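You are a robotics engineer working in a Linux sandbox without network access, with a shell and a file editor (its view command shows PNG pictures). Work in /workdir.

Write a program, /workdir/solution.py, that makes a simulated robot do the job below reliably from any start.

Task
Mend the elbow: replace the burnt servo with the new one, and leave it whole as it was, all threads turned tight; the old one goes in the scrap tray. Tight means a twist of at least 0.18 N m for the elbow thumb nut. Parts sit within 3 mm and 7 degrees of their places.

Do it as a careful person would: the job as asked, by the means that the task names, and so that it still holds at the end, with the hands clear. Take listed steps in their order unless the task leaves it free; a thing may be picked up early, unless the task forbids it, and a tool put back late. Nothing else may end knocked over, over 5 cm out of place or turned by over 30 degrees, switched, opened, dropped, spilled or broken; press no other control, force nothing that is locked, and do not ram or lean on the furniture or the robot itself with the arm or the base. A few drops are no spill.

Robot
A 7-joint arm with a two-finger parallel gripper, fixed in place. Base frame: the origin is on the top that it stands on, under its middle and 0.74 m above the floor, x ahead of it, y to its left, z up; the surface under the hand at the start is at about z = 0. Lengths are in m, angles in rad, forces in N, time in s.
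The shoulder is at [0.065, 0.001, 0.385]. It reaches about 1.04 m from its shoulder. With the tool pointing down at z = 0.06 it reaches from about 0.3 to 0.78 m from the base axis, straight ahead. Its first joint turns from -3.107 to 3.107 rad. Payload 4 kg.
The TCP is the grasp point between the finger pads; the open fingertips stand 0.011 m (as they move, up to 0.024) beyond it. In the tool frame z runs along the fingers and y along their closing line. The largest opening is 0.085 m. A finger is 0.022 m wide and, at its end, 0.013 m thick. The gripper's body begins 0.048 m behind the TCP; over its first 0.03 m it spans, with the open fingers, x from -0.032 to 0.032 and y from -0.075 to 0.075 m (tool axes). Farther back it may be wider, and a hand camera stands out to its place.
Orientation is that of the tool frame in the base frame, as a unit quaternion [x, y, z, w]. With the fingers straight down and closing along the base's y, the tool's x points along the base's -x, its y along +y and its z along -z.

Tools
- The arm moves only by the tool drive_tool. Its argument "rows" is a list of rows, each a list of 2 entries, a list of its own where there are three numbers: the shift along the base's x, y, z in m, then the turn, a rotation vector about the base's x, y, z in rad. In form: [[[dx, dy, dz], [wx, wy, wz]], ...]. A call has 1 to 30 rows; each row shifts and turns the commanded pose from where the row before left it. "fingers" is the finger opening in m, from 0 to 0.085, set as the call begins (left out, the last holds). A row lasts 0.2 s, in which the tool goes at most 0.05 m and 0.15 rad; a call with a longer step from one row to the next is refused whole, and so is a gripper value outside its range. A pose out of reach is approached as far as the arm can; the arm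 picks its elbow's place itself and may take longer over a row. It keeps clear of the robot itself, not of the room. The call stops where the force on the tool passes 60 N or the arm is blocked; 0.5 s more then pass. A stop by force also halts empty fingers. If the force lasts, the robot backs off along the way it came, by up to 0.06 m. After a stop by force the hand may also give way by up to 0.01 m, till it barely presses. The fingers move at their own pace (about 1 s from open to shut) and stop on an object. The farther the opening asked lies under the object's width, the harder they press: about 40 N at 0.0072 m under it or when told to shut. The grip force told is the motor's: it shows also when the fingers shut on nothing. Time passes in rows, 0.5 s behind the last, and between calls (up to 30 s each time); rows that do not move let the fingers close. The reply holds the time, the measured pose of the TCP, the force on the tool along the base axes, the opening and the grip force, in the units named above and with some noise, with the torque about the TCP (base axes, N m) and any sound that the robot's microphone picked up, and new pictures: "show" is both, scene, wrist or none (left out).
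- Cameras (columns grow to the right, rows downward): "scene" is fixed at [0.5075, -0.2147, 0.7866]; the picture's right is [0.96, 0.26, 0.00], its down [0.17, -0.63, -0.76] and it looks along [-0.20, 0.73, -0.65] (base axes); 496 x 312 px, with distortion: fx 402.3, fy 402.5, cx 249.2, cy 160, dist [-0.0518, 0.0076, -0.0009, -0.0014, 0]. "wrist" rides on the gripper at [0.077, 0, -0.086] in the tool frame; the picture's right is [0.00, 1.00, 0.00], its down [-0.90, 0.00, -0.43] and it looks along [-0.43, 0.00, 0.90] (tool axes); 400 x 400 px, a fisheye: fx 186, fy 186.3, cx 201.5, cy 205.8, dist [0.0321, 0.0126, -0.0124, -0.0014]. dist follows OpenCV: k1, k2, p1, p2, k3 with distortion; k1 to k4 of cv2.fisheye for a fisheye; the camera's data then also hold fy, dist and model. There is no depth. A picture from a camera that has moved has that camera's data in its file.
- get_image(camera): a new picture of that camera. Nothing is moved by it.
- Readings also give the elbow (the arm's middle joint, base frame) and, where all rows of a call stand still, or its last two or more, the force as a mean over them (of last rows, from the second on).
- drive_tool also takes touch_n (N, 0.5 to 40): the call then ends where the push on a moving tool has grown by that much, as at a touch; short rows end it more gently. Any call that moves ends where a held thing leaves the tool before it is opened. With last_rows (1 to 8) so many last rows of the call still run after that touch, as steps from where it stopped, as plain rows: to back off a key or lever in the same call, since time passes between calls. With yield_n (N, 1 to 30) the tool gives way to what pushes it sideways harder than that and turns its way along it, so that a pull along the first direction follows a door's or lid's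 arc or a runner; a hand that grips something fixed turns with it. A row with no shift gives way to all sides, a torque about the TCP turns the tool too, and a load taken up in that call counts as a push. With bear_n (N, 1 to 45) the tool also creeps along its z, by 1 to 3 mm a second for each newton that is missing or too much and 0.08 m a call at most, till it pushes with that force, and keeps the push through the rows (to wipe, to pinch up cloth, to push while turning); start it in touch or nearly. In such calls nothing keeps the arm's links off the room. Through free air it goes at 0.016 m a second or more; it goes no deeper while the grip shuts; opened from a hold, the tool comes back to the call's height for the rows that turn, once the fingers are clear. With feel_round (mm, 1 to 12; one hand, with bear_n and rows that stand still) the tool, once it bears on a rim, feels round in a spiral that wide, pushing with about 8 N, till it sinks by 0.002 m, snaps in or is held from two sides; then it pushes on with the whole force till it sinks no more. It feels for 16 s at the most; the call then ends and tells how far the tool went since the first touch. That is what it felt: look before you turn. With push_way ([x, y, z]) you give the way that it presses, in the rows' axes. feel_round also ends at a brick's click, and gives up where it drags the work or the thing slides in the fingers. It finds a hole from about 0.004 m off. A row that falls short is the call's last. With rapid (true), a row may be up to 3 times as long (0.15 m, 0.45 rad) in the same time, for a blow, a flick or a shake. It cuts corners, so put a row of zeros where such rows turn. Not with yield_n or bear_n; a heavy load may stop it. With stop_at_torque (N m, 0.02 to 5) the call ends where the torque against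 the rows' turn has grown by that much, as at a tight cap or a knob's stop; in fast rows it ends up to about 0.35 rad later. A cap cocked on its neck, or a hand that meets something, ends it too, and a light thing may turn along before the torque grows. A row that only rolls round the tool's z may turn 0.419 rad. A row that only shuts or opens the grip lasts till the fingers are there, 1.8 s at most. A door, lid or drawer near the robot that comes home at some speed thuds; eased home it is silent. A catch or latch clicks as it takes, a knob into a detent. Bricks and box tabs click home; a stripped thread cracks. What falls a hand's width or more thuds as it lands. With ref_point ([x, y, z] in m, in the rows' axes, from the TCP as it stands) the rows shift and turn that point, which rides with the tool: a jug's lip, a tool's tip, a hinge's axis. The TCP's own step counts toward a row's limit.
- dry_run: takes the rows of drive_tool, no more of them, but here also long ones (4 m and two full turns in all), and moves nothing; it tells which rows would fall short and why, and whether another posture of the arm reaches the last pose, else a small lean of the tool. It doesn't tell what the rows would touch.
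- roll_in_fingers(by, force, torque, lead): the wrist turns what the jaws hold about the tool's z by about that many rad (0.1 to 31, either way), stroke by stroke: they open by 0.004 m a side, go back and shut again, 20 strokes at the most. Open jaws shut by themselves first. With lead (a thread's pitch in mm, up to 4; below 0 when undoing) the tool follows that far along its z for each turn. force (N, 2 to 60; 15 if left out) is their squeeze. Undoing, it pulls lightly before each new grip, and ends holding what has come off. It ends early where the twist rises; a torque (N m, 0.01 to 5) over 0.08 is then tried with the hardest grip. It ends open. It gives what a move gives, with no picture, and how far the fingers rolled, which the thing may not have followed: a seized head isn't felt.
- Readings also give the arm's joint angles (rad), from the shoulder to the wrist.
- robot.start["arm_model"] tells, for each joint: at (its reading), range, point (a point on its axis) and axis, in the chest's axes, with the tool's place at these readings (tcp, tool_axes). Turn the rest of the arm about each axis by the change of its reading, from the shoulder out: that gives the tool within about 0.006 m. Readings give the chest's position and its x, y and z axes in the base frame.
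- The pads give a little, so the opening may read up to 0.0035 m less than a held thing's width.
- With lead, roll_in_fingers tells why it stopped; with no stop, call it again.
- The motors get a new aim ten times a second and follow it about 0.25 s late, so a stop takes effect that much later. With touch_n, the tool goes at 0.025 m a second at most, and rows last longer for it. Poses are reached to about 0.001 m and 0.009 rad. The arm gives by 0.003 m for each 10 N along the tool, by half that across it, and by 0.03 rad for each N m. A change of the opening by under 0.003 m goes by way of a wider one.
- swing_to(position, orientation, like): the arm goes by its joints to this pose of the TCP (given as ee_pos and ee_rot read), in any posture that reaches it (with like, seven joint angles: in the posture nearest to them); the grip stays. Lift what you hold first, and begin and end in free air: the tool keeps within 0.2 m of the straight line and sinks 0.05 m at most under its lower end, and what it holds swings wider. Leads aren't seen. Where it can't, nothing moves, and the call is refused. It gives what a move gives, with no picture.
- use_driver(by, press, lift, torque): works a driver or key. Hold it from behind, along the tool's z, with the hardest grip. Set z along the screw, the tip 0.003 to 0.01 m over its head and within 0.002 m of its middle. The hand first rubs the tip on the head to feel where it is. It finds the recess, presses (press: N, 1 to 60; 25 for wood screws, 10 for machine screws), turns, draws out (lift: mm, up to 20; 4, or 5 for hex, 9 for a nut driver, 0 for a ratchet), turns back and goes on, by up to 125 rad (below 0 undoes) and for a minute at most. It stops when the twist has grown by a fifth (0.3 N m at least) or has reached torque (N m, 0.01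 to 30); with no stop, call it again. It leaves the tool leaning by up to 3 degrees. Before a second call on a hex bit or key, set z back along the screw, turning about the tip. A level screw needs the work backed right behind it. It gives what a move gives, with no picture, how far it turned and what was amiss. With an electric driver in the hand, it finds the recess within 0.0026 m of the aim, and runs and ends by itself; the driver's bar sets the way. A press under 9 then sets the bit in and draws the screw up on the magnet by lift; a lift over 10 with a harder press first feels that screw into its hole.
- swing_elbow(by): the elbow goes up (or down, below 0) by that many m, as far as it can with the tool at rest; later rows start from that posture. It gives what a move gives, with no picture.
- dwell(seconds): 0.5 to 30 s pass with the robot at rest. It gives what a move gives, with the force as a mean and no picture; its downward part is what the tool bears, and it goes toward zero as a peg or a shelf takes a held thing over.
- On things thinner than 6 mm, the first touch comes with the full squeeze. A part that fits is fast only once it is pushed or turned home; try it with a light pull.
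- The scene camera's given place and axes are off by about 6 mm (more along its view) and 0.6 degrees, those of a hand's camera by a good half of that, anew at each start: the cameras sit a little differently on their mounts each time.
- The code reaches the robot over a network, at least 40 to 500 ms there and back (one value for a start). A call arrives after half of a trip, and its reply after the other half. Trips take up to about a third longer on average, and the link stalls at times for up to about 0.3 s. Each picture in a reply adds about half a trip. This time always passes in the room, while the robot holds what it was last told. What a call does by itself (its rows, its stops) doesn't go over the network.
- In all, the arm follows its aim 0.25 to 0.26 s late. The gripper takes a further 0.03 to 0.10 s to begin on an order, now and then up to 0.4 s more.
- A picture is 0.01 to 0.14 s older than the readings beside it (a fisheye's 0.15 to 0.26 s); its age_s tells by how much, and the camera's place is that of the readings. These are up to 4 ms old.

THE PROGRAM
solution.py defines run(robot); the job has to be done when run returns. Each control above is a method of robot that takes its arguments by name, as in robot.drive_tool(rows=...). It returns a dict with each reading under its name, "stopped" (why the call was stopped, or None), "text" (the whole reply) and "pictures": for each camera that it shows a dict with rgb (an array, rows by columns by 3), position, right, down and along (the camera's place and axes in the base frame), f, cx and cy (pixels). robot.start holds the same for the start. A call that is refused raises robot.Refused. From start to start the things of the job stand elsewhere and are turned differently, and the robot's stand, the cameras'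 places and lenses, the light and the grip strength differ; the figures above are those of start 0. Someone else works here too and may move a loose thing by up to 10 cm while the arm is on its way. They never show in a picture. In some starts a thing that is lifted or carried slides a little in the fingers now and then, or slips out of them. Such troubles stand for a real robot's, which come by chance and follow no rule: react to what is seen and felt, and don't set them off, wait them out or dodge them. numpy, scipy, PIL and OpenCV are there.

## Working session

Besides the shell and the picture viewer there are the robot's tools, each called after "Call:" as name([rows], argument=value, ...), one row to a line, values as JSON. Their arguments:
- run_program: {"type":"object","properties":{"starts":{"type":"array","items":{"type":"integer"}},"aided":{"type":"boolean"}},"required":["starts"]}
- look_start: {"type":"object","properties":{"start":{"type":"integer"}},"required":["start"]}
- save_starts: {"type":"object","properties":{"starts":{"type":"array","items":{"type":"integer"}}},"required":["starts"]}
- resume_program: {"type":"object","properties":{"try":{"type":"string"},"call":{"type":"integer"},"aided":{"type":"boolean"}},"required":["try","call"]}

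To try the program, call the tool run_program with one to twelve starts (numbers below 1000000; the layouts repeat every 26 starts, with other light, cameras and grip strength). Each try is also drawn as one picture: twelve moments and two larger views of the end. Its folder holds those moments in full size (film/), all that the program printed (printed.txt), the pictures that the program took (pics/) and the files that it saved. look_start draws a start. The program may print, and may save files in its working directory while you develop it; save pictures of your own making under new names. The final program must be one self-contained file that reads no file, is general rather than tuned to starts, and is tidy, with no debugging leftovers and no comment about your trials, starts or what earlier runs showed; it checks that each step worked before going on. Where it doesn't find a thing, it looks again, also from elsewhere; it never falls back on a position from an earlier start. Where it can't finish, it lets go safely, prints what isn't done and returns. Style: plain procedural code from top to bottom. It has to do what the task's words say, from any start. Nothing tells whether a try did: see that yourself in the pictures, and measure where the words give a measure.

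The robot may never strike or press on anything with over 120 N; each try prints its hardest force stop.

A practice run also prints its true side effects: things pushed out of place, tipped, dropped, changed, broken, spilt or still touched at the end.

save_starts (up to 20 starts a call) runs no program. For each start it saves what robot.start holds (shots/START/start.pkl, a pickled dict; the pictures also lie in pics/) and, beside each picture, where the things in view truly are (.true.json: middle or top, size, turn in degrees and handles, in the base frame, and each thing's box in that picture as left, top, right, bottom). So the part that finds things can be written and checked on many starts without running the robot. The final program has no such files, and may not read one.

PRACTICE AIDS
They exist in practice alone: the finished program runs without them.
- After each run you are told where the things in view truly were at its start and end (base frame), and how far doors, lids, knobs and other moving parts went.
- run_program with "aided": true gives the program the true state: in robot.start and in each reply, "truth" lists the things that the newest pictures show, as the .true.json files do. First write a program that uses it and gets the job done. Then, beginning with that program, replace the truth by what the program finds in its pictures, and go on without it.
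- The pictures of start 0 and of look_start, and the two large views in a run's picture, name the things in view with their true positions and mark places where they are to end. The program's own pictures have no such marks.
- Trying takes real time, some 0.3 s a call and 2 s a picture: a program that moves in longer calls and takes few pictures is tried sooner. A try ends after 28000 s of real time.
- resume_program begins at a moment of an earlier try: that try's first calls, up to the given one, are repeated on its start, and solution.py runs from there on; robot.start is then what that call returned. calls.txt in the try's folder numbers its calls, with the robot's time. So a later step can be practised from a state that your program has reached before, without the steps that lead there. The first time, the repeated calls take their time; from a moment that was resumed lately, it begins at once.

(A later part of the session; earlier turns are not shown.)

```bash
cd /workdir && show(){ awk -v a="#$2 " -v b="#$3 " 'index($0,a){p=1} p{print} index($0,b){exit}' runs/$1/log.txt | cut -c1-${4:-230}; }; show 018_start24 153 203; echo; show 018_start24 241 246; show 018_start24 294 299; show 018_start24 384 388
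```

```text
    #153 dry would fall short: row 5 (row 5: joint 4 at its end (1 is at the shoulder); short by 0.006 m and 0.017 rad; another posture of the arm reaches the last pose)
    #155 t674 drive 1 {'fingers': 0.062} (219.8 78.4 93.2 y-91.0 t0.6) F [-0.9, -0.3, 0.6] w61.9 q7 1.34 el 0.51  mean force: [0.1, 0.08, -0.24]
    #156 t675 drive 2  (218.5 80.9 183.0 y-91.0 t0.6) F [-1.0, -0.3, 0.7] w61.9 q7 1.35 el 0.55  
    #157 t678 drive 12  (-270.8 130.0 185.4 y-14.5 t0.4) F [-0.1, 0.0, -0.4] w61.9 q7 1.72 el 0.78  
    #158 t679 drive 1 {'show': 'wrist'} (-270.9 129.8 184.3 y-14.5 t0.4) F [-0.4, 0.7, 0.1] w61.9 q7 1.72 el 0.78  
    < confirm new servo True (-274.1 132.2 -0.0 y75.5 t0.1) TRUE (-277.1 133.1 0.2 y74.0 t0.1) tilt 0 shares [0.65]
  < pick_up False grip [-0.  0. 42.] [-0. -0.] (-270.7 129.7 142.3 y75.5 t0.4)  shares [0.65] 0
  > pick_up new servo
    #159 dry would fall short: row 10 (row 10: joint 4 at its end (1 is at the shoulder); short by 0.05 m and 0.0 rad; another posture of the arm reaches the last pose)
    #161 t680 drive 1 {'fingers': 0.062} (-270.8 129.8 184.4 y-14.5 t0.4) F [0.4, 0.2, 0.2] w61.9 q7 1.72 el 0.78  mean force: [0.36, 0.06, 0.04]
    #162 t682 drive 1  (-274.3 132.6 183.5 y-14.5 t0.2) F [-0.9, -0.4, 0.5] w61.9 q7 1.71 el 0.77  
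    #163 t686 drive 5 {'touch_n': 4} (-277.3 135.3 99.7 y-14.6 t0.6) F [0.2, 0.4, -0.2] w61.9 q7 0.61 el 0.51  
    #164 t687 drive 1 {'show': 'wrist'} (-277.3 135.0 99.8 y-14.6 t0.5) F [0.2, 0.7, 0.2] w61.9 q7 0.61 el 0.51  
    < confirm new servo True (-275.9 132.5 -0.0 y74.2 t0.1) TRUE (-277.1 133.1 0.2 y74.0 t0.1) tilt 0 shares [0.74]
    #165 t688 drive 2  (-278.9 135.1 162.6 y-14.7 t0.2) F [-0.1, 0.5, -0.8] w61.9 q7 0.74 el 0.57  
  < pick_up False grip [-0.  0. 42.] [-0. -0.] (-279.0 135.2 120.6 y75.3 t0.2)  shares [0.74] 0
  > pick_up new servo
    #167 t689 drive 1 {'fingers': 0.062} (-279.3 135.2 162.2 y-14.6 t0.4) F [1.0, -1.1, 0.0] w61.9 q7 0.74 el 0.57  mean force: [0.26, 0.1, 0.43]
    #168 t695 drive 25  (-274.6 130.3 162.3 y163.9 t0.4) F [-0.1, -0.1, 0.5] w61.9 q7 -2.09 el 0.72  
    #169 t698 drive 4 {'touch_n': 4} (-274.1 131.5 101.0 y164.0 t0.4) F [-0.1, -0.4, 0.3] w61.9 q7 -2.51 el 0.65  
    #170 t699 drive 1 {'show': 'wrist'} (-274.0 131.4 101.3 y164.0 t0.4) F [-0.3, 0.1, -0.9] w61.9 q7 -2.52 el 0.65  
    < confirm new servo True (-275.5 132.2 -0.0 y74.1 t0.1) TRUE (-277.1 133.1 0.2 y74.0 t0.1) tilt 0 shares [0.86]
    #171 t700 drive 1  (-274.2 130.4 77.5 y164.2 t0.5) F [0.7, -0.6, -0.7] w61.9 q7 -2.56 el 0.47  
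    #172 t703 drive 9 {'touch_n': 4} (-276.7 133.5 41.2 y164.1 t0.4) F [0.5, 0.0, -0.5] w61.9 q7 -2.58 el 0.35  
    #173 t703 drive 1 {'show': 'wrist'} (-276.9 133.5 41.3 y164.1 t0.3) F [0.8, 0.7, -0.4] w61.9 q7 -2.59 el 0.35  
    < confirm new servo True (-275.5 132.6 -0.0 y74.0 t0.1) TRUE (-277.1 133.1 0.2 y74.0 t0.1) tilt 0 shares [0.82]
    < confirm new servo True (-275.5 132.4 -0.0 y74.0 t0.1) TRUE (-277.1 133.1 0.2 y74.0 t0.1) tilt 0 shares [0.86]
    #174 t706 drive 1 {'fingers': 0} (-276.8 133.5 41.5 y164.1 t0.3) F [-1.0, -0.8, -0.1] w44.9 q7 -2.59 el 0.35  mean force: [-0.03, 0.04, -0.05]
    #175 t706 drive 1 {'show': 'wrist'} (-276.8 133.5 41.5 y164.1 t0.3) F [-0.4, -0.4, 0.7] w44.9 q7 -2.59 el 0.35  
    #176 t709 drive 8 {'touch_n': 15} (-276.2 133.0 64.3 y164.1 t0.4) F [0.8, -0.1, -1.0] w44.9 q7 -2.58 el 0.38  
  < pick_up True grip [ 1.6 -0.1 41.5] [-0.1  0.4] (-274.9 132.6 22.8 y73.7 t0.3)  shares [0.86] 0.8
  > insert new servo
    #177 t710 drive 2  (-276.2 132.4 108.4 y164.1 t0.3) F [-0.2, 0.1, -1.2] w44.9 q7 -2.56 el 0.44  
    #178 t717 drive 30  (-70.9 32.1 110.8 y24.3 t0.2) F [-0.6, -0.6, -0.7] w44.9 q7 2.26 el 0.39  
    #179 t719 drive 9  (-35.1 14.1 109.3 y62.1 t0.1) F [-0.5, -0.7, 0.2] w44.9 q7 3.06 el 0.36  out of reach, approached as far as the arm can: row 6 (row 6: joint 7 at its end (1 is at the shoulder); short by 0.006 m and 0.105 ra
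  < insert False (-35.9 12.7 67.8 y-28.2 t0.3)
  > put_down new servo
    < free_spot new servo (30.0 110.0 0.0 y-0.0 t0.0)
    #181 t722 drive 2  (-35.3 13.9 171.2 y62.0 t0.3) F [0.7, 0.0, -0.9] w44.9 q7 3.06 el 0.41  
    #182 t730 drive 30  (8.9 79.6 168.5 y-159.2 t0.5) F [0.2, 0.5, -1.4] w44.9 q7 -0.72 el 0.53  
    #183 t733 drive 15  (31.8 112.5 169.8 y90.6 t0.7) F [0.0, -0.7, -0.8] w44.9 q7 -2.51 el 0.59  
    #184 t738 drive 6 {'touch_n': 4} (30.8 112.7 66.9 y90.6 t0.7) F [0.7, 0.5, -0.8] w44.9 q7 -2.59 el 0.53  
    #185 t739 drive 1 {'show': 'wrist'} (30.9 112.6 67.4 y90.6 t0.7) F [-0.3, -0.2, 0.0] w44.9 q7 -2.59 el 0.54  
    < watch True grip [ 1.3 -0.9 40.7] [-0.1  0.5] (31.4 111.6 26.7 y0.4 t0.3) TRUE (31.0 112.2 26.0 y0.0 t0.1) tilt 0 shares [0.73] 0.81
    #186 t743 drive 19 {'touch_n': 2.5} (29.2 111.9 41.3 y90.6 t0.7) F [0.2, 0.0, -0.2] w44.9 q7 -2.62 el 0.52 STOP stopped in row 14: the force on the tool changed by as much as was ask 
    #187 t744 drive 1 {'fingers': 0.062} (29.2 112.0 41.3 y90.6 t0.7) F [-0.1, -0.4, -0.5] w62.1 q7 -2.62 el 0.52  mean force: [-0.24, 0.01, 0.24]
    #188 t746 drive 5  (28.7 111.1 91.7 y90.6 t0.7) F [0.1, -0.3, 0.4] w62.1 q7 -2.58 el 0.55  
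    #189 t747 drive 1 {'show': 'wrist'} (28.9 111.3 90.9 y90.6 t0.7) F [1.0, -0.6, -0.5] w62.1 q7 -2.58 el 0.55  
    < confirm new servo True (29.9 110.8 0.0 y0.5 t0.0) TRUE (28.9 111.2 -0.0 y0.0 t0.1) tilt 0 shares [0.81]
  > pick_up new servo
    #191 t748 drive 1 {'fingers': 0.062} (28.8 111.3 90.9 y90.6 t0.7) F [0.6, 0.0, 0.1] w62.1 q7 -2.58 el 0.55  mean force: [0.11, 0.05, 0.03]
    #192 t749 drive 1  (27.7 111.1 100.4 y90.6 t0.7) F [0.4, 0.3, 0.5] w62.1 q7 -2.57 el 0.56  
    #193 t750 drive 1  (30.0 111.4 101.6 y90.0 t0.4) F [-0.2, 0.5, -0.1] w62.1 q7 -2.58 el 0.56  
    #194 t750 drive 1 {'show': 'wrist'} (29.8 111.6 101.3 y90.1 t0.4) F [-0.8, 0.1, 1.0] w62.1 q7 -2.58 el 0.56  
    < confirm new servo True (30.2 110.6 0.0 y0.3 t0.0) TRUE (28.9 111.2 -0.0 y0.0 t0.1) tilt 0 shares [0.8]
    #195 t752 drive 1  (29.6 111.5 75.8 y90.1 t0.5) F [0.6, 0.4, 0.1] w62.1 q7 -2.60 el 0.54  
    #196 t754 drive 9 {'touch_n': 4} (31.7 109.8 41.4 y90.1 t0.5) F [-0.9, -0.3, 0.9] w62.1 q7 -2.62 el 0.52  
    #197 t755 drive 1 {'show': 'wrist'} (31.9 109.7 41.9 y90.1 t0.4) F [0.4, 0.9, -0.6] w62.1 q7 -2.62 el 0.52  
    < confirm new servo True (30.2 111.0 0.0 y0.7 t0.0) TRUE (28.9 111.2 -0.0 y0.0 t0.1) tilt 0 shares [0.8]
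    < confirm new servo True (30.2 110.8 0.0 y0.5 t0.0) TRUE (28.9 111.2 -0.0 y0.0 t0.1) tilt 0 shares [0.79]
    #198 t757 drive 1 {'fingers': 0} (31.9 109.9 42.2 y90.1 t0.4) F [-0.6, 0.0, 1.0] w44.6 q7 -2.62 el 0.52  mean force: [0.01, 0.02, 0.15]
    #199 t758 drive 1 {'show': 'wrist'} (31.9 109.9 42.2 y90.1 t0.4) F [-0.2, -0.5, -0.3] w44.6 q7 -2.62 el 0.52  
    #200 t760 drive 8 {'touch_n': 15} (31.8 110.7 64.8 y90.1 t0.4) F [-0.5, 0.1, -0.1] w44.6 q7 -2.61 el 0.54  
  < pick_up True grip [-1.3  1.2 42.4] [0.2 0.5] (30.3 112.0 22.4 y0.4 t0.2)  shares [0.79] 0.67
  > insert new servo
    #201 t762 drive 3  (32.0 108.1 174.3 y90.0 t0.4) F [0.9, -0.2, -0.6] w44.6 q7 -2.51 el 0.59  
  < insert False (30.4 109.3 131.9 y0.3 t0.2)
  > put_down new servo
    < free_spot new servo (10.0 110.0 0.0 y-0.0 t0.0)
    #203 t764 drive 1  (10.7 110.9 173.9 y89.7 t0.3) F [0.3, 0.7, -1.0] w44.6 q7 -2.57 el 0.61  

    #241 t825 drive 1 {'fingers': 0} (190.0 -98.9 26.3 y91.4 t0.1) F [-0.3, -0.1, -0.1] w28.1 q7 -1.81 el 0.44  mean force: [0.24, 0.07, 0.11]
    #242 t826 drive 1 {'show': 'wrist'} (190.0 -98.9 26.3 y91.4 t0.1) F [-0.6, 0.2, -0.2] w28.1 q7 -1.81 el 0.44  
    #243 t828 drive 6 {'touch_n': 15} (190.7 -100.5 41.2 y91.4 t0.1) F [0.2, -0.7, -0.6] w28.1 q7 -1.81 el 0.44  
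  < pick_up True grip [ 1.6 -0.8 26.3] [ 0.1 -0.1] (191.5 -102.0 14.9 y2.4 t0.2)  shares [0.92] 0.86
  > insert horn
    #244 t829 drive 2  (186.8 -99.2 124.7 y91.4 t0.1) F [-0.2, -0.2, -0.3] w28.1 q7 -1.80 el 0.49  
    #245 t832 drive 5  (-1.1 -1.9 120.8 y89.3 t0.4) F [-0.3, 0.7, -0.4] w28.1 q7 -2.46 el 0.59  
  < insert False (-0.2 -3.4 94.5 y0.3 t0.3)
  > put_down horn
    < free_spot horn (190.0 -100.0 0.0 y90.0 t0.0)
    #247 t834 drive 1  (-0.3 -1.7 142.0 y88.9 t0.3) F [0.1, 0.6, -0.9] w28.1 q7 -2.44 el 0.60  
    #248 t838 drive 13  (191.2 -99.2 145.1 y178.6 t0.1) F [-1.0, -0.5, -0.3] w28.1 q7 -0.31 el 0.48  
    < free_spot horn (190.0 -100.0 0.0 y90.0 t0.0)
    #250 t840 drive 1  (188.6 -99.3 145.4 y179.1 t0.1) F [0.6, 1.0, 0.2] w28.1 q7 -0.31 el 0.48  
    #251 t845 drive 5 {'touch_n': 4} (186.1 -99.9 49.5 y179.1 t0.4) F [-0.1, -0.7, -0.5] w28.1 q7 -0.34 el 0.42  
    #252 t845 drive 1 {'show': 'wrist'} (186.2 -100.0 50.0 y179.1 t0.4) F [-0.5, 0.5, -0.2] w28.1 q7 -0.34 el 0.42  
    < watch True grip [ 1.6  0.2 27.3] [ 0.1 -0.1] (187.9 -100.1 22.7 y89.7 t0.3) TRUE (187.1 -99.7 24.1 y89.0 t0.1) tilt 1 shares [0.8] 0.79
    #253 t850 drive 18 {'touch_n': 2.5} (189.0 -100.4 26.6 y179.5 t0.3) F [-0.6, 0.6, 0.1] w28.1 q7 -0.31 el 0.41 STOP stopped in row 14: the force on the tool changed by as much as was ask 
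    #254 t851 drive 1 {'fingers': 0.045} (188.7 -99.6 26.7 y179.5 t0.3) F [-0.6, 0.2, -0.3] w44.6 q7 -0.32 el 0.41  mean force: [0.02, -0.29, 0.28]
    #255 t852 drive 5  (188.2 -99.9 76.6 y179.5 t0.3) F [-0.4, -0.1, -0.3] w44.6 q7 -0.31 el 0.45  
    #256 t853 drive 1 {'show': 'wrist'} (188.4 -99.9 76.7 y179.5 t0.3) F [0.2, -0.8, -0.4] w44.6 q7 -0.31 el 0.45  
    < confirm horn True (191.2 -100.0 0.0 y88.9 t0.0) TRUE (190.0 -99.7 0.1 y90.0 t0.1) tilt 0 shares [0.88]
  > pick_up horn
    #258 t855 drive 1 {'fingers': 0.045} (188.4 -99.9 76.6 y179.5 t0.3) F [-1.2, 0.1, 0.1] w44.6 q7 -0.31 el 0.45  mean force: [-0.07, 0.13, -0.03]
    #259 t856 drive 1  (187.9 -99.7 86.0 y179.5 t0.3) F [0.4, 0.3, 0.6] w44.6 q7 -0.31 el 0.45  
    #260 t856 drive 1  (191.2 -100.5 86.3 y179.1 t0.2) F [1.1, 0.9, 0.2] w44.6 q7 -0.30 el 0.45  
    #261 t857 drive 1 {'show': 'wrist'} (191.2 -100.5 86.5 y179.1 t0.2) F [-0.8, 0.4, 1.5] w44.6 q7 -0.30 el 0.45  
    < confirm horn True (191.2 -100.2 0.0 y89.4 t0.0) TRUE (190.0 -99.7 0.1 y90.0 t0.1) tilt 0 shares [0.85]
    #262 t858 drive 1  (191.8 -102.0 62.3 y179.1 t0.2) F [-1.9, -0.2, 0.4] w44.6 q7 -0.31 el 0.43  
    #263 t860 drive 9 {'touch_n': 4} (191.0 -99.1 25.3 y179.1 t0.2) F [0.0, 0.7, 0.6] w44.6 q7 -0.31 el 0.41  
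    #264 t861 drive 1 {'show': 'wrist'} (191.1 -98.9 26.1 y179.1 t0.2) F [-0.1, 0.1, 0.0] w44.6 q7 -0.31 el 0.41  
    < confirm horn True (190.9 -100.0 -0.0 y89.4 t0.0) TRUE (190.0 -99.7 0.1 y90.0 t0.1) tilt 0 shares [0.91]
    < confirm horn True (191.0 -100.1 -0.0 y89.3 t0.0) TRUE (190.0 -99.7 0.1 y90.0 t0.1) tilt 0 shares [0.87]
    #265 t863 drive 1 {'fingers': 0} (191.1 -98.8 26.1 y179.1 t0.2) F [0.3, -0.3, 0.7] w28.0 q7 -0.31 el 0.41  mean force: [0.26, -0.31, -0.07]
    #266 t864 drive 1 {'show': 'wrist'} (191.1 -98.8 26.1 y179.1 t0.2) F [0.5, -0.7, -0.3] w28.0 q7 -0.31 el 0.41  
    #267 t866 drive 5 {'touch_n': 15} (191.6 -97.9 40.6 y179.1 t0.2) F [0.2, 0.6, -0.1] w28.0 q7 -0.31 el 0.42  
  < pick_up True grip [ 0.   0.3 26. ] [-0.1  0.2] (191.5 -98.2 14.6 y90.4 t0.2)  shares [0.87] 0.83
  > insert horn
    #268 t868 drive 2  (190.7 -97.4 122.1 y179.1 t0.2) F [-0.3, 0.4, -2.1] w28.0 q7 -0.31 el 0.46  
    #269 t871 drive 13  (-1.7 0.2 125.9 y88.5 t0.2) F [0.2, -0.5, -0.8] w28.0 q7 -2.45 el 0.60  
    #270 t872 drive 2 {'touch_n': 4} (1.5 0.2 105.1 y88.6 t0.2) F [0.1, 0.2, -0.5] w28.0 q7 -2.46 el 0.59  
    #271 t873 drive 1 {'show': 'wrist'} (1.2 0.5 104.8 y88.6 t0.2) F [1.2, 0.2, -0.2] w28.0 q7 -2.46 el 0.59  
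    < watch True grip [-0.  -0.7 25.4] [-0.2  0.1] (1.8 0.6 79.4 y0.1 t0.1) TRUE (1.0 2.3 79.1 y-1.0 t0.1) tilt 0 shares [0.78] 0.77
    #272 t875 drive 3 {'touch_n': 4} (-0.1 -0.0 97.6 y88.6 t0.2) F [0.2, -1.0, -0.6] w28.0 q7 -2.48 el 0.58  
    #273 t876 drive 2 {'touch_n': 4} (-0.6 0.9 93.4 y88.6 t0.2) F [0.7, -0.7, 0.1] w28.0 q7 -2.48 el 0.58  
    #274 t877 drive 15 {'touch_n': 4} (-0.3 0.8 91.9 y88.6 t0.2) F [-0.5, -0.1, 0.6] w28.0 q7 -2.48 el 0.58 STOP stopped in row 4: the force on the tool changed by as much as was aske 
    #275 t879 drive 13 {'touch_n': 8} (-0.3 0.7 91.9 y88.6 t0.2) F [0.1, 0.5, 0.3] w28.0 q7 -2.48 el 0.58 STOP stopped in row 6: the force on the tool changed by as much as was aske 
    #276 t880 drive 4 {'touch_n': 15} (0.7 0.1 102.1 y88.6 t0.2) F [-0.3, 0.7, -0.7] w28.0 q7 -2.46 el 0.59  
    #277 t881 drive 1 {'show': 'wrist'} (0.5 0.1 101.7 y88.6 t0.2) F [0.4, -0.3, 0.5] w28.0 q7 -2.46 el 0.59  
    < watch True grip [-0.  -0.8 25. ] [-0.3  0.1] (1.2 0.2 76.7 y0.1 t0.1) TRUE (0.0 1.3 76.1 y-1.0 t0.1) tilt 0 shares [0.74] 0.75
    #278 t883 drive 2 {'touch_n': 4} (-0.6 -1.8 97.9 y88.2 t0.2) F [0.6, -0.4, -0.3] w28.0 q7 -2.47 el 0.58  
    #279 t884 drive 2 {'touch_n': 4} (-1.7 -1.6 93.6 y88.1 t0.2) F [0.1, 1.1, -0.8] w28.0 q7 -2.48 el 0.58  
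    #280 t887 drive 15 {'touch_n': 4} (-1.5 -1.0 85.0 y88.1 t0.2) F [0.0, -0.5, 1.1] w28.0 q7 -2.49 el 0.58 STOP stopped in row 11: the force on the tool changed by as much as was ask 
    #281 t889 drive 7 {'touch_n': 8} (-1.3 -2.0 85.0 y88.8 t0.6) F [-0.3, 0.5, 1.2] w28.0 q7 -2.46 el 0.58 STOP stopped in row 7: the force on the tool changed by as much as was aske 
  < insert True (-0.6 -1.8 60.0 y0.2 t0.4)
  #282 t890 drive 1 {'fingers': 0.045} (-1.2 -2.0 84.9 y88.6 t0.6) F [0.1, -0.4, 0.9] w44.9 q7 -2.46 el 0.58  mean force: [-0.22, -0.09, 0.19]
  #283 t892 drive 5  (-1.2 -1.9 134.0 y88.8 t0.4) F [0.3, -0.2, 0.4] w44.9 q7 -2.40 el 0.61  
  #284 t892 drive 1 {'show': 'wrist'} (-1.1 -1.9 134.0 y88.8 t0.5) F [0.5, -0.5, -0.2] w44.9 q7 -2.40 el 0.61  
  < confirm horn True (-0.5 -0.1 56.9 y0.2 t0.1) TRUE (-1.0 -0.7 59.1 y-1.0 t0.1) tilt 0 shares [0.76]
> put_on forearm
  > pick_up forearm
    #286 t894 drive 1 {'fingers': 0.043} (-1.2 -1.9 133.9 y88.8 t0.5) F [-0.1, 0.1, -0.1] w43.2 q7 -2.40 el 0.61  mean force: [0.1, -0.07, 0.21]
    #287 t895 drive 1  (-1.3 -1.0 155.0 y88.8 t0.4) F [-0.8, -0.1, 0.2] w43.2 q7 -2.39 el 0.62  
    #288 t898 drive 13  (-118.9 -128.7 154.6 y179.7 t0.6) F [-0.4, 0.1, 0.2] w43.2 q7 -0.78 el 0.58  
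    #289 t902 drive 4 {'touch_n': 4} (-118.2 -130.6 84.6 y179.4 t0.7) F [0.3, 0.0, 0.5] w43.2 q7 -0.87 el 0.53  
    #290 t902 drive 1 {'show': 'wrist'} (-118.2 -131.0 84.9 y179.4 t0.5) F [-0.3, -0.1, 0.4] w43.2 q7 -0.87 el 0.53  
    < confirm forearm True (-118.6 -128.4 0.0 y-0.4 t0.0) TRUE (-120.0 -127.8 0.3 y0.0 t0.1) tilt 0 shares [0.9]
    #291 t904 drive 1  (-118.8 -128.2 58.3 y179.4 t0.5) F [-0.2, 0.1, -0.2] w43.2 q7 -0.92 el 0.51  
    #292 t906 drive 9 {'touch_n': 4} (-118.4 -127.0 25.3 y179.4 t0.6) F [-0.2, 0.4, 0.2] w43.2 q7 -0.96 el 0.49  
    #293 t907 drive 1 {'show': 'wrist'} (-118.3 -127.1 25.8 y179.4 t0.5) F [0.5, -0.3, -0.4] w43.2 q7 -0.96 el 0.49  
    < confirm forearm True (-118.5 -128.5 0.0 y-0.4 t0.0) TRUE (-120.0 -127.8 0.3 y0.0 t0.1) tilt 0 shares [0.98]
    < confirm forearm True (-118.5 -128.5 0.0 y-0.4 t0.0) TRUE (-120.0 -127.8 0.3 y0.0 t0.1) tilt 0 shares [0.94]
    #294 t908 drive 1 {'fingers': 0} (-118.3 -127.2 25.8 y179.4 t0.5) F [0.0, 0.1, -0.6] w26.0 q7 -0.96 el 0.49  mean force: [0.05, -0.01, 0.02]
< truncated lines 145-429 >
...8 {'touch_n': 4} (-0.0 -50.0 127.3 y179.5 t0.6) F [0.4, 0.1, 0.2] w27.6 q7 -0.83 el 0.55 STOP stopped in row 11: the force on the tool changed by as much as was ask 
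    #369 t1031 drive 11 {'touch_n': 8} (-0.0 -50.0 127.3 y-180.0 t0.3) F [-1.1, 0.8, 0.0] w27.6 q7 -0.82 el 0.55 STOP stopped in row 5: the force on the tool changed by as much as was aske 
  < insert True (-0.1 -49.9 99.7 y0.1 t0.2)
  #370 t1094 roll_ 0 {'by': 31, 'force': 15, 'torque': 0.3, 'lead': 1} (-1.1 -50.2 125.4 y-30.6 t0.8) F [0.4, 0.2, 0.8] w41.1 q7 -2.71 el 0.61  mean force: [-0.1, 0.17, 0.01] | fingers rolled: 16.232 | strokes: 6
  #371 t1154 roll_ 0 {'by': 31, 'force': 15, 'torque': 0.3, 'lead': 1} (-0.3 -50.1 124.4 y-40.4 t0.4) F [0.1, -0.3, -1.0] w41.1 q7 -2.85 el 0.59  mean force: [-0.12, 0.1, 0.08] | fingers rolled: 12.741 | strokes: 5
  #372 t1207 roll_ 0 {'by': 31, 'force': 15, 'torque': 0.3, 'lead': 1} (-0.9 -49.8 122.4 y35.4 t0.3) F [-0.8, 0.0, -0.3] w41.1 q7 -1.65 el 0.64 STOP the twist at the wrist rose to the torque asked for mean force: [-0.15, -0.05, 0.
  #373 t1208 drive 1 {'fingers': 0.0444} (-0.9 -49.8 122.4 y35.4 t0.3) F [0.3, 0.1, -0.5] w44.6 q7 -1.65 el 0.64  mean force: [-0.21, -0.04, -0.18]
  #374 t1210 drive 5  (-1.1 -50.4 172.3 y35.4 t0.2) F [-0.3, 1.2, -0.3] w44.6 q7 -1.71 el 0.66  
  #375 t1210 drive 1 {'show': 'wrist'} (-1.4 -50.2 171.6 y35.4 t0.3) F [-0.6, 0.3, 0.0] w44.6 q7 -1.71 el 0.66  
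  < confirm front nut True (-0.1 -49.9 93.0 y-0.0 t0.1) TRUE (-0.9 -49.7 94.6 y154.0 t0.1) tilt 0 shares [0.7]
> put_on back nut
  > pick_up back nut
    #377 t1212 drive 1 {'fingers': 0.0444} (-1.4 -50.2 171.7 y35.4 t0.3) F [-0.7, -1.3, 0.0] w44.6 q7 -1.71 el 0.66  mean force: [-0.28, 0.08, 0.1]
    #378 t1217 drive 20  (209.5 -31.3 173.0 y179.9 t0.3) F [1.0, -0.7, -0.9] w44.6 q7 0.18 el 0.56  
    #379 t1221 drive 5 {'touch_n': 4} (208.2 -31.7 85.1 y-179.8 t0.1) F [0.3, -0.3, -0.6] w44.6 q7 0.20 el 0.52  
    #380 t1222 drive 1 {'show': 'wrist'} (207.9 -31.6 85.0 y-179.8 t0.3) F [-0.4, -0.1, 0.6] w44.6 q7 0.20 el 0.52  
    < confirm back nut True (209.8 -30.1 0.0 y-0.0 t0.0) TRUE (209.0 -29.7 0.5 y179.0 t0.1) tilt 0 shares [0.93]
    #381 t1223 drive 1  (208.1 -31.2 60.7 y-179.8 t0.3) F [0.3, 0.1, -0.4] w44.6 q7 0.20 el 0.51  
    #382 t1225 drive 9 {'touch_n': 4} (210.5 -28.5 27.9 y-179.8 t0.3) F [-0.5, 0.7, -0.6] w44.6 q7 0.20 el 0.48  
    #383 t1226 drive 1 {'show': 'wrist'} (210.3 -28.6 27.9 y-179.8 t0.3) F [0.1, 0.0, 0.6] w44.6 q7 0.20 el 0.48  
    < confirm back nut True (209.9 -30.1 0.0 y-0.0 t0.0) TRUE (209.0 -29.7 0.5 y179.0 t0.1) tilt 0 shares [0.88]
    < confirm back nut True (209.9 -30.1 0.0 y-0.0 t0.0) TRUE (209.0 -29.7 0.5 y179.0 t0.1) tilt 0 shares [0.91]
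    #384 t1228 drive 1 {'fingers': 0} (210.4 -28.6 28.0 y-179.8 t0.3) F [0.7, -0.5, 0.0] w27.4 q7 0.20 el 0.49  mean force: [0.14, 0.17, 0.16]
    #385 t1229 drive 1 {'show': 'wrist'} (210.4 -28.6 28.0 y-179.8 t0.1) F [0.7, 1.4, 0.2] w27.4 q7 0.20 el 0.49  
    #386 t1231 drive 6 {'touch_n': 15} (209.6 -29.0 44.2 y-179.8 t0.1) F [0.1, -0.9, 0.1] w27.4 q7 0.20 el 0.50  
  < pick_up True grip [-0.3  0.4 28. ] [-0.3  0. ] (209.3 -29.4 16.2 y-0.0 t0.2)  shares [0.91] 0.86
  > insert back nut
    #387 t1232 drive 3  (208.1 -25.9 161.4 y-179.8 t0.3) F [-0.1, 0.8, -0.4] w27.4 q7 0.18 el 0.56  
  < insert False (207.6 -26.3 133.4 y-0.0 t0.1)
  > put_down back nut
    < free_spot back nut (70.0 -130.0 0.0 y-0.0 t0.0)
    #389 t1235 drive 4  (71.2 -132.1 165.1 y-179.8 t0.3) F [-0.8, -0.9, -0.7] w27.4 q7 0.46 el 0.66  
    < free_spot back nut (70.0 -130.0 0.0 y-0.0 t0.0)
    #391 t1237 drive 1  (71.0 -129.7 163.9 y-179.8 t0.3) F [0.3, 0.4, -0.1] w27.4 q7 0.46 el 0.66  
    #392 t1242 drive 6 {'touch_n': 4} (72.9 -130.1 50.7 y-179.8 t0.3) F [-0.6, 0.2, -0.4] w27.4 q7 0.49 el 0.60  
    #393 t1243 drive 1 {'show': 'wrist'} (73.0 -130.2 50.5 y-179.8 t0.3) F [1.0, 0.5, -0.4] w27.4 q7 0.49 el 0.60  
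    < watch True grip [-0.4  0.3 28. ] [-0.3  0.1] (72.5 -130.5 22.5 y-0.1 t0.1) TRUE (71.1 -129.7 22.7 y179.0 t0.1) tilt 0 shares [0.74] 0.77
    #394 t1248 drive 19 {'touch_n': 2.5} (72.4 -130.9 28.3 y-179.8 t0.1) F [0.1, 0.0, 0.0] w27.4 q7 0.50 el 0.58 STOP stopped in row 14: the force on the tool changed by as much as was ask 
    #395 t1249 drive 1 {'fingers': 0.0444} (72.4 -130.9 28.3 y-179.8 t0.1) F [-0.5, -0.3, -1.0] w44.4 q7 0.50 el 0.58  mean force: [0.16, -0.1, 0.21]
    #396 t1250 drive 5  (71.1 -131.4 80.1 y-179.8 t0.1) F [0.3, -1.0, -0.5] w44.4 q7 0.49 el 0.62  
    #397 t1251 drive 1 {'show': 'wrist'} (71.3 -131.6 80.1 y-179.8 t0.1) F [-0.1, 0.2, 0.2] w44.4 q7 0.49 el 0.62  
    < confirm back nut True (71.5 -131.2 -0.0 y-0.0 t0.0) TRUE (71.0 -130.8 0.7 y179.0 t0.1) tilt 0 shares [0.92]
  > pick_up back nut
    #399 t1253 drive 1 {'fingers': 0.0444} (71.3 -131.6 80.1 y-179.8 t0.1) F [-0.2, -0.6, 0.0] w44.4 q7 0.49 el 0.62  mean force: [0.2, -0.26, -0.1]
    #400 t1254 drive 1  (72.1 -131.8 87.4 y-179.8 t0.1) F [-0.5, -0.8, -0.8] w44.4 q7 0.48 el 0.62  
    #401 t1254 drive 1  (71.2 -130.0 87.3 y179.7 t0.3) F [-0.5, -0.5, 0.1] w44.4 q7 0.47 el 0.62  
    #402 t1255 drive 1 {'show': 'wrist'} (70.8 -130.0 87.4 y179.9 t0.3) F [0.4, -0.2, 0.2] w44.4 q7 0.48 el 0.62  
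    < confirm back nut True (71.4 -131.4 0.0 y-0.0 t0.0) TRUE (71.0 -130.8 0.7 y179.0 t0.1) tilt 0 shares [0.89]
    #403 t1256 drive 1  (72.7 -130.9 63.4 y179.9 t0.2) F [0.1, 0.3, -0.3] w44.4 q7 0.48 el 0.61  
    #404 t1258 drive 9 {'touch_n': 4} (70.5 -131.4 23.7 y179.9 t0.2) F [-0.1, -0.2, -0.4] w44.4 q7 0.50 el 0.58  
    #405 t1259 drive 1 {'show': 'wrist'} (70.4 -131.4 23.8 y179.9 t0.3) F [0.2, 0.4, -1.2] w44.4 q7 0.50 el 0.58  
    < confirm back nut True (71.8 -131.3 0.0 y-0.0 t0.0) TRUE (71.0 -130.8 0.7 y179.0 t0.1) tilt 0 shares [0.89]
    < confirm back nut True (71.6 -131.4 0.0 y-0.0 t0.0) TRUE (71.0 -130.8 0.7 y179.0 t0.1) tilt 0 shares [0.85]
    #406 t1261 drive 1 {'fingers': 0} (70.5 -131.4 24.1 y179.9 t0.3) F [0.0, 0.6, 0.5] w27.8 q7 0.50 el 0.58  mean force: [-0.08, 0.03, 0.5]
    #407 t1262 drive 1 {'show': 'wrist'} (70.5 -131.4 24.1 y179.9 t0.3) F [-0.2, -1.0, 1.3] w27.8 q7 0.50 el 0.58  
    #408 t1264 drive 6 {'touch_n': 15} (71.4 -130.2 41.4 y179.9 t0.3) F [0.3, -0.3, -0.1] w27.8 q7 0.49 el 0.59  
  < pick_up True grip [ 1.3  0.2 24.3] [0.1 0.4] (72.6 -130.6 17.1 y-0.1 t0.1)  shares [0.85] 0.86
  > insert back nut
    #409 t1265 drive 3  (71.4 -130.5 160.8 y179.9 t0.2) F [0.0, -0.2, -0.6] w27.8 q7 0.45 el 0.66  
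    #410 t1266 drive 5  (-2.4 50.5 161.4 y179.9 t0.6) F [-0.5, 0.4, -0.2] w27.8 q7 0.16 el 0.70  
    #411 t1268 drive 2 {'touch_n': 4} (-0.9 51.3 139.4 y179.9 t0.4) F [0.1, 0.9, 0.1] w27.8 q7 0.17 el 0.69  
    #412 t1269 drive 1 {'show': 'wrist'} (-0.8 51.1 139.6 y179.9 t0.4) F [0.0, 0.7, 0.5] w27.8 q7 0.17 el 0.69  
    < watch True grip [ 1.2 -0.  23.8] [0.1 0.4] (0.4 51.0 115.7 y-0.1 t0.1) TRUE (-1.0 51.3 115.6 y179.0 t0.1) tilt 0 shares [0.79] 0.79
    #413 t1270 drive 2 {'touch_n': 4} (-1.8 51.1 132.6 y179.9 t0.4) F [-1.5, 0.3, 0.3] w27.8 q7 0.18 el 0.69  
    #414 t1272 drive 2 {'touch_n': 4} (-1.2 50.2 128.9 y179.9 t0.4) F [-0.9, -0.5, 0.8] w27.8 q7 0.18 el 0.69  
    #415 t1273 drive 17 {'touch_n': 4} (-0.9 50.6 124.1 y179.9 t0.4) F [-0.3, -0.6, 0.7] w27.8 q7 0.19 el 0.69 STOP stopped in row 6: the force on the tool changed by as much as was aske 
    #416 t1275 drive 12 {'touch_n': 8} (-1.0 50.6 124.1 y179.9 t0.5) F [-0.9, -0.8, 0.2] w27.8 q7 0.19 el 0.69 STOP stopped in row 6: the force on the tool changed by as much as was aske 
  < insert True (0.2 50.5 100.2 y-0.1 t0.2)
  #417 t1338 roll_ 0 {'by': 31, 'force': 15, 'torque': 0.3, 'lead': 1} (-0.8 50.6 121.2 y-19.9 t0.7) F [0.1, 0.8, -0.6] w41.2 q7 -2.72 el 0.60  mean force: [-0.03, 0.26, -0.25] | fingers rolled: 16.057 | strokes: 6
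  #418 t1397 roll_ 0 {'by': 31, 'force': 15, 'torque': 0.3, 'lead': 1} (-0.9 50.5 118.7 y-19.8 t0.7) F [0.1, -0.8, -0.1] w41.2 q7 -2.72 el 0.60  mean force: [-0.25, -0.11, 0.05] | fingers rolled: 12.566 | strokes: 5
  #419 t1481 roll_ 0 {'by': 31, 'force': 15, 'torque': 0.3, 'lead': 1} (-1.0 50.9 117.6 y90.6 t0.2) F [-0.2, -0.2, 0.0] w40.7 q7 -1.04 el 0.66 STOP the twist at the wrist rose to the torque asked for mean force: [0.13, 0.02, -0.06
  #420 t1482 drive 1 {'fingers': 0.0444} (-1.0 50.9 117.5 y90.6 t0.2) F [-0.1, -0.1, 0.6] w45.0 q7 -1.04 el 0.66  mean force: [-0.18, -0.31, -0.21]
  #421 t1483 drive 5  (-0.6 52.0 167.3 y90.6 t0.2) F [0.5, -0.9, -0.3] w45.0 q7 -1.10 el 0.69  
  #422 t1484 drive 1 {'show': 'wrist'} (-0.8 51.5 166.7 y90.6 t0.3) F [-0.2, 0.0, -0.4] w45.0 q7 -1.10 el 0.69  
  < confirm back nut True (-0.2 50.0 93.9 y-0.0 t0.1) TRUE (-1.0 50.3 94.6 y140.0 t0.1) tilt 0 shares [0.94]
> stand_back 
  #423 t1485 drive 2  (-0.8 52.5 253.4 y90.6 t0.2) F [0.0, 0.3, 0.1] w45.0 q7 -1.20 el 0.72  
    #384 t1228 drive 1 {'fingers': 0} (210.4 -28.6 28.0 y-179.8 t0.3) F [0.7, -0.5, 0.0] w27.4 q7 0.20 el 0.49  mean force: [0.14, 0.17, 0.16]
    #385 t1229 drive 1 {'show': 'wrist'} (210.4 -28.6 28.0 y-179.8 t0.1) F [0.7, 1.4, 0.2] w27.4 q7 0.20 el 0.49  
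    #386 t1231 drive 6 {'touch_n': 15} (209.6 -29.0 44.2 y-179.8 t0.1) F [0.1, -0.9, 0.1] w27.4 q7 0.20 el 0.50  
  < pick_up True grip [-0.3  0.4 28. ] [-0.3  0. ] (209.3 -29.4 16.2 y-0.0 t0.2)  shares [0.91] 0.86
  > insert back nut
    #387 t1232 drive 3  (208.1 -25.9 161.4 y-179.8 t0.3) F [-0.1, 0.8, -0.4] w27.4 q7 0.18 el 0.56  
  < insert False (207.6 -26.3 133.4 y-0.0 t0.1)
  > put_down back nut
    < free_spot back nut (70.0 -130.0 0.0 y-0.0 t0.0)
    #389 t1235 drive 4  (71.2 -132.1 165.1 y-179.8 t0.3) F [-0.8, -0.9, -0.7] w27.4 q7 0.46 el 0.66  
    < free_spot back nut (70.0 -130.0 0.0 y-0.0 t0.0)
    #391 t1237 drive 1  (71.0 -129.7 163.9 y-179.8 t0.3) F [0.3, 0.4, -0.1] w27.4 q7 0.46 el 0.66  
    #392 t1242 drive 6 {'touch_n': 4} (72.9 -130.1 50.7 y-179.8 t0.3) F [-0.6, 0.2, -0.4] w27.4 q7 0.49 el 0.60  
    #393 t1243 drive 1 {'show': 'wrist'} (73.0 -130.2 50.5 y-179.8 t0.3) F [1.0, 0.5, -0.4] w27.4 q7 0.49 el 0.60  
    < watch True grip [-0.4  0.3 28. ] [-0.3  0.1] (72.5 -130.5 22.5 y-0.1 t0.1) TRUE (71.1 -129.7 22.7 y179.0 t0.1) tilt 0 shares [0.74] 0.77
    #394 t1248 drive 19 {'touch_n': 2.5} (72.4 -130.9 28.3 y-179.8 t0.1) F [0.1, 0.0, 0.0] w27.4 q7 0.50 el 0.58 STOP stopped in row 14: the force on the tool changed by as much as was ask 
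    #395 t1249 drive 1 {'fingers': 0.0444} (72.4 -130.9 28.3 y-179.8 t0.1) F [-0.5, -0.3, -1.0] w44.4 q7 0.50 el 0.58  mean force: [0.16, -0.1, 0.21]
    #396 t1250 drive 5  (71.1 -131.4 80.1 y-179.8 t0.1) F [0.3, -1.0, -0.5] w44.4 q7 0.49 el 0.62  
    #397 t1251 drive 1 {'show': 'wrist'} (71.3 -131.6 80.1 y-179.8 t0.1) F [-0.1, 0.2, 0.2] w44.4 q7 0.49 el 0.62  
    < confirm back nut True (71.5 -131.2 -0.0 y-0.0 t0.0) TRUE (71.0 -130.8 0.7 y179.0 t0.1) tilt 0 shares [0.92]
  > pick_up back nut
    #399 t1253 drive 1 {'fingers': 0.0444} (71.3 -131.6 80.1 y-179.8 t0.1) F [-0.2, -0.6, 0.0] w44.4 q7 0.49 el 0.62  mean force: [0.2, -0.26, -0.1]
    #400 t1254 drive 1  (72.1 -131.8 87.4 y-179.8 t0.1) F [-0.5, -0.8, -0.8] w44.4 q7 0.48 el 0.62  
    #401 t1254 drive 1  (71.2 -130.0 87.3 y179.7 t0.3) F [-0.5, -0.5, 0.1] w44.4 q7 0.47 el 0.62  
    #402 t1255 drive 1 {'show': 'wrist'} (70.8 -130.0 87.4 y179.9 t0.3) F [0.4, -0.2, 0.2] w44.4 q7 0.48 el 0.62  
    < confirm back nut True (71.4 -131.4 0.0 y-0.0 t0.0) TRUE (71.0 -130.8 0.7 y179.0 t0.1) tilt 0 shares [0.89]
    #403 t1256 drive 1  (72.7 -130.9 63.4 y179.9 t0.2) F [0.1, 0.3, -0.3] w44.4 q7 0.48 el 0.61  
    #404 t1258 drive 9 {'touch_n': 4} (70.5 -131.4 23.7 y179.9 t0.2) F [-0.1, -0.2, -0.4] w44.4 q7 0.50 el 0.58  
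    #405 t1259 drive 1 {'show': 'wrist'} (70.4 -131.4 23.8 y179.9 t0.3) F [0.2, 0.4, -1.2] w44.4 q7 0.50 el 0.58  
    < confirm back nut True (71.8 -131.3 0.0 y-0.0 t0.0) TRUE (71.0 -130.8 0.7 y179.0 t0.1) tilt 0 shares [0.89]
    < confirm back nut True (71.6 -131.4 0.0 y-0.0 t0.0) TRUE (71.0 -130.8 0.7 y179.0 t0.1) tilt 0 shares [0.85]
    #406 t1261 drive 1 {'fingers': 0} (70.5 -131.4 24.1 y179.9 t0.3) F [0.0, 0.6, 0.5] w27.8 q7 0.50 el 0.58  mean force: [-0.08, 0.03, 0.5]
    #407 t1262 drive 1 {'show': 'wrist'} (70.5 -131.4 24.1 y179.9 t0.3) F [-0.2, -1.0, 1.3] w27.8 q7 0.50 el 0.58  
    #408 t1264 drive 6 {'touch_n': 15} (71.4 -130.2 41.4 y179.9 t0.3) F [0.3, -0.3, -0.1] w27.8 q7 0.49 el 0.59  
  < pick_up True grip [ 1.3  0.2 24.3] [0.1 0.4] (72.6 -130.6 17.1 y-0.1 t0.1)  shares [0.85] 0.86
  > insert back nut
    #409 t1265 drive 3  (71.4 -130.5 160.8 y179.9 t0.2) F [0.0, -0.2, -0.6] w27.8 q7 0.45 el 0.66  
    #410 t1266 drive 5  (-2.4 50.5 161.4 y179.9 t0.6) F [-0.5, 0.4, -0.2] w27.8 q7 0.16 el 0.70  
    #411 t1268 drive 2 {'touch_n': 4} (-0.9 51.3 139.4 y179.9 t0.4) F [0.1, 0.9, 0.1] w27.8 q7 0.17 el 0.69  
    #412 t1269 drive 1 {'show': 'wrist'} (-0.8 51.1 139.6 y179.9 t0.4) F [0.0, 0.7, 0.5] w27.8 q7 0.17 el 0.69  
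    < watch True grip [ 1.2 -0.  23.8] [0.1 0.4] (0.4 51.0 115.7 y-0.1 t0.1) TRUE (-1.0 51.3 115.6 y179.0 t0.1) tilt 0 shares [0.79] 0.79
    #413 t1270 drive 2 {'touch_n': 4} (-1.8 51.1 132.6 y179.9 t0.4) F [-1.5, 0.3, 0.3] w27.8 q7 0.18 el 0.69  
    #414 t1272 drive 2 {'touch_n': 4} (-1.2 50.2 128.9 y179.9 t0.4) F [-0.9, -0.5, 0.8] w27.8 q7 0.18 el 0.69  
    #415 t1273 drive 17 {'touch_n': 4} (-0.9 50.6 124.1 y179.9 t0.4) F [-0.3, -0.6, 0.7] w27.8 q7 0.19 el 0.69 STOP stopped in row 6: the force on the tool changed by as much as was aske 
    #416 t1275 drive 12 {'touch_n': 8} (-1.0 50.6 124.1 y179.9 t0.5) F [-0.9, -0.8, 0.2] w27.8 q7 0.19 el 0.69 STOP stopped in row 6: the force on the tool changed by as much as was aske 
  < insert True (0.2 50.5 100.2 y-0.1 t0.2)
  #417 t1338 roll_ 0 {'by': 31, 'force': 15, 'torque': 0.3, 'lead': 1} (-0.8 50.6 121.2 y-19.9 t0.7) F [0.1, 0.8, -0.6] w41.2 q7 -2.72 el 0.60  mean force: [-0.03, 0.26, -0.25] | fingers rolled: 16.057 | strokes: 6
  #418 t1397 roll_ 0 {'by': 31, 'force': 15, 'torque': 0.3, 'lead': 1} (-0.9 50.5 118.7 y-19.8 t0.7) F [0.1, -0.8, -0.1] w41.2 q7 -2.72 el 0.60  mean force: [-0.25, -0.11, 0.05] | fingers rolled: 12.566 | strokes: 5
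  #419 t1481 roll_ 0 {'by': 31, 'force': 15, 'torque': 0.3, 'lead': 1} (-1.0 50.9 117.6 y90.6 t0.2) F [-0.2, -0.2, 0.0] w40.7 q7 -1.04 el 0.66 STOP the twist at the wrist rose to the torque asked for mean force: [0.13, 0.02, -0.06
  #420 t1482 drive 1 {'fingers': 0.0444} (-1.0 50.9 117.5 y90.6 t0.2) F [-0.1, -0.1, 0.6] w45.0 q7 -1.04 el 0.66  mean force: [-0.18, -0.31, -0.21]
  #421 t1483 drive 5  (-0.6 52.0 167.3 y90.6 t0.2) F [0.5, -0.9, -0.3] w45.0 q7 -1.10 el 0.69  
  #422 t1484 drive 1 {'show': 'wrist'} (-0.8 51.5 166.7 y90.6 t0.3) F [-0.2, 0.0, -0.4] w45.0 q7 -1.10 el 0.69  
  < confirm back nut True (-0.2 50.0 93.9 y-0.0 t0.1) TRUE (-1.0 50.3 94.6 y140.0 t0.1) tilt 0 shares [0.94]
> stand_back 
  #423 t1485 drive 2  (-0.8 52.5 253.4 y90.6 t0.2) F [0.0, 0.3, 0.1] w45.0 q7 -1.20 el 0.72  
```

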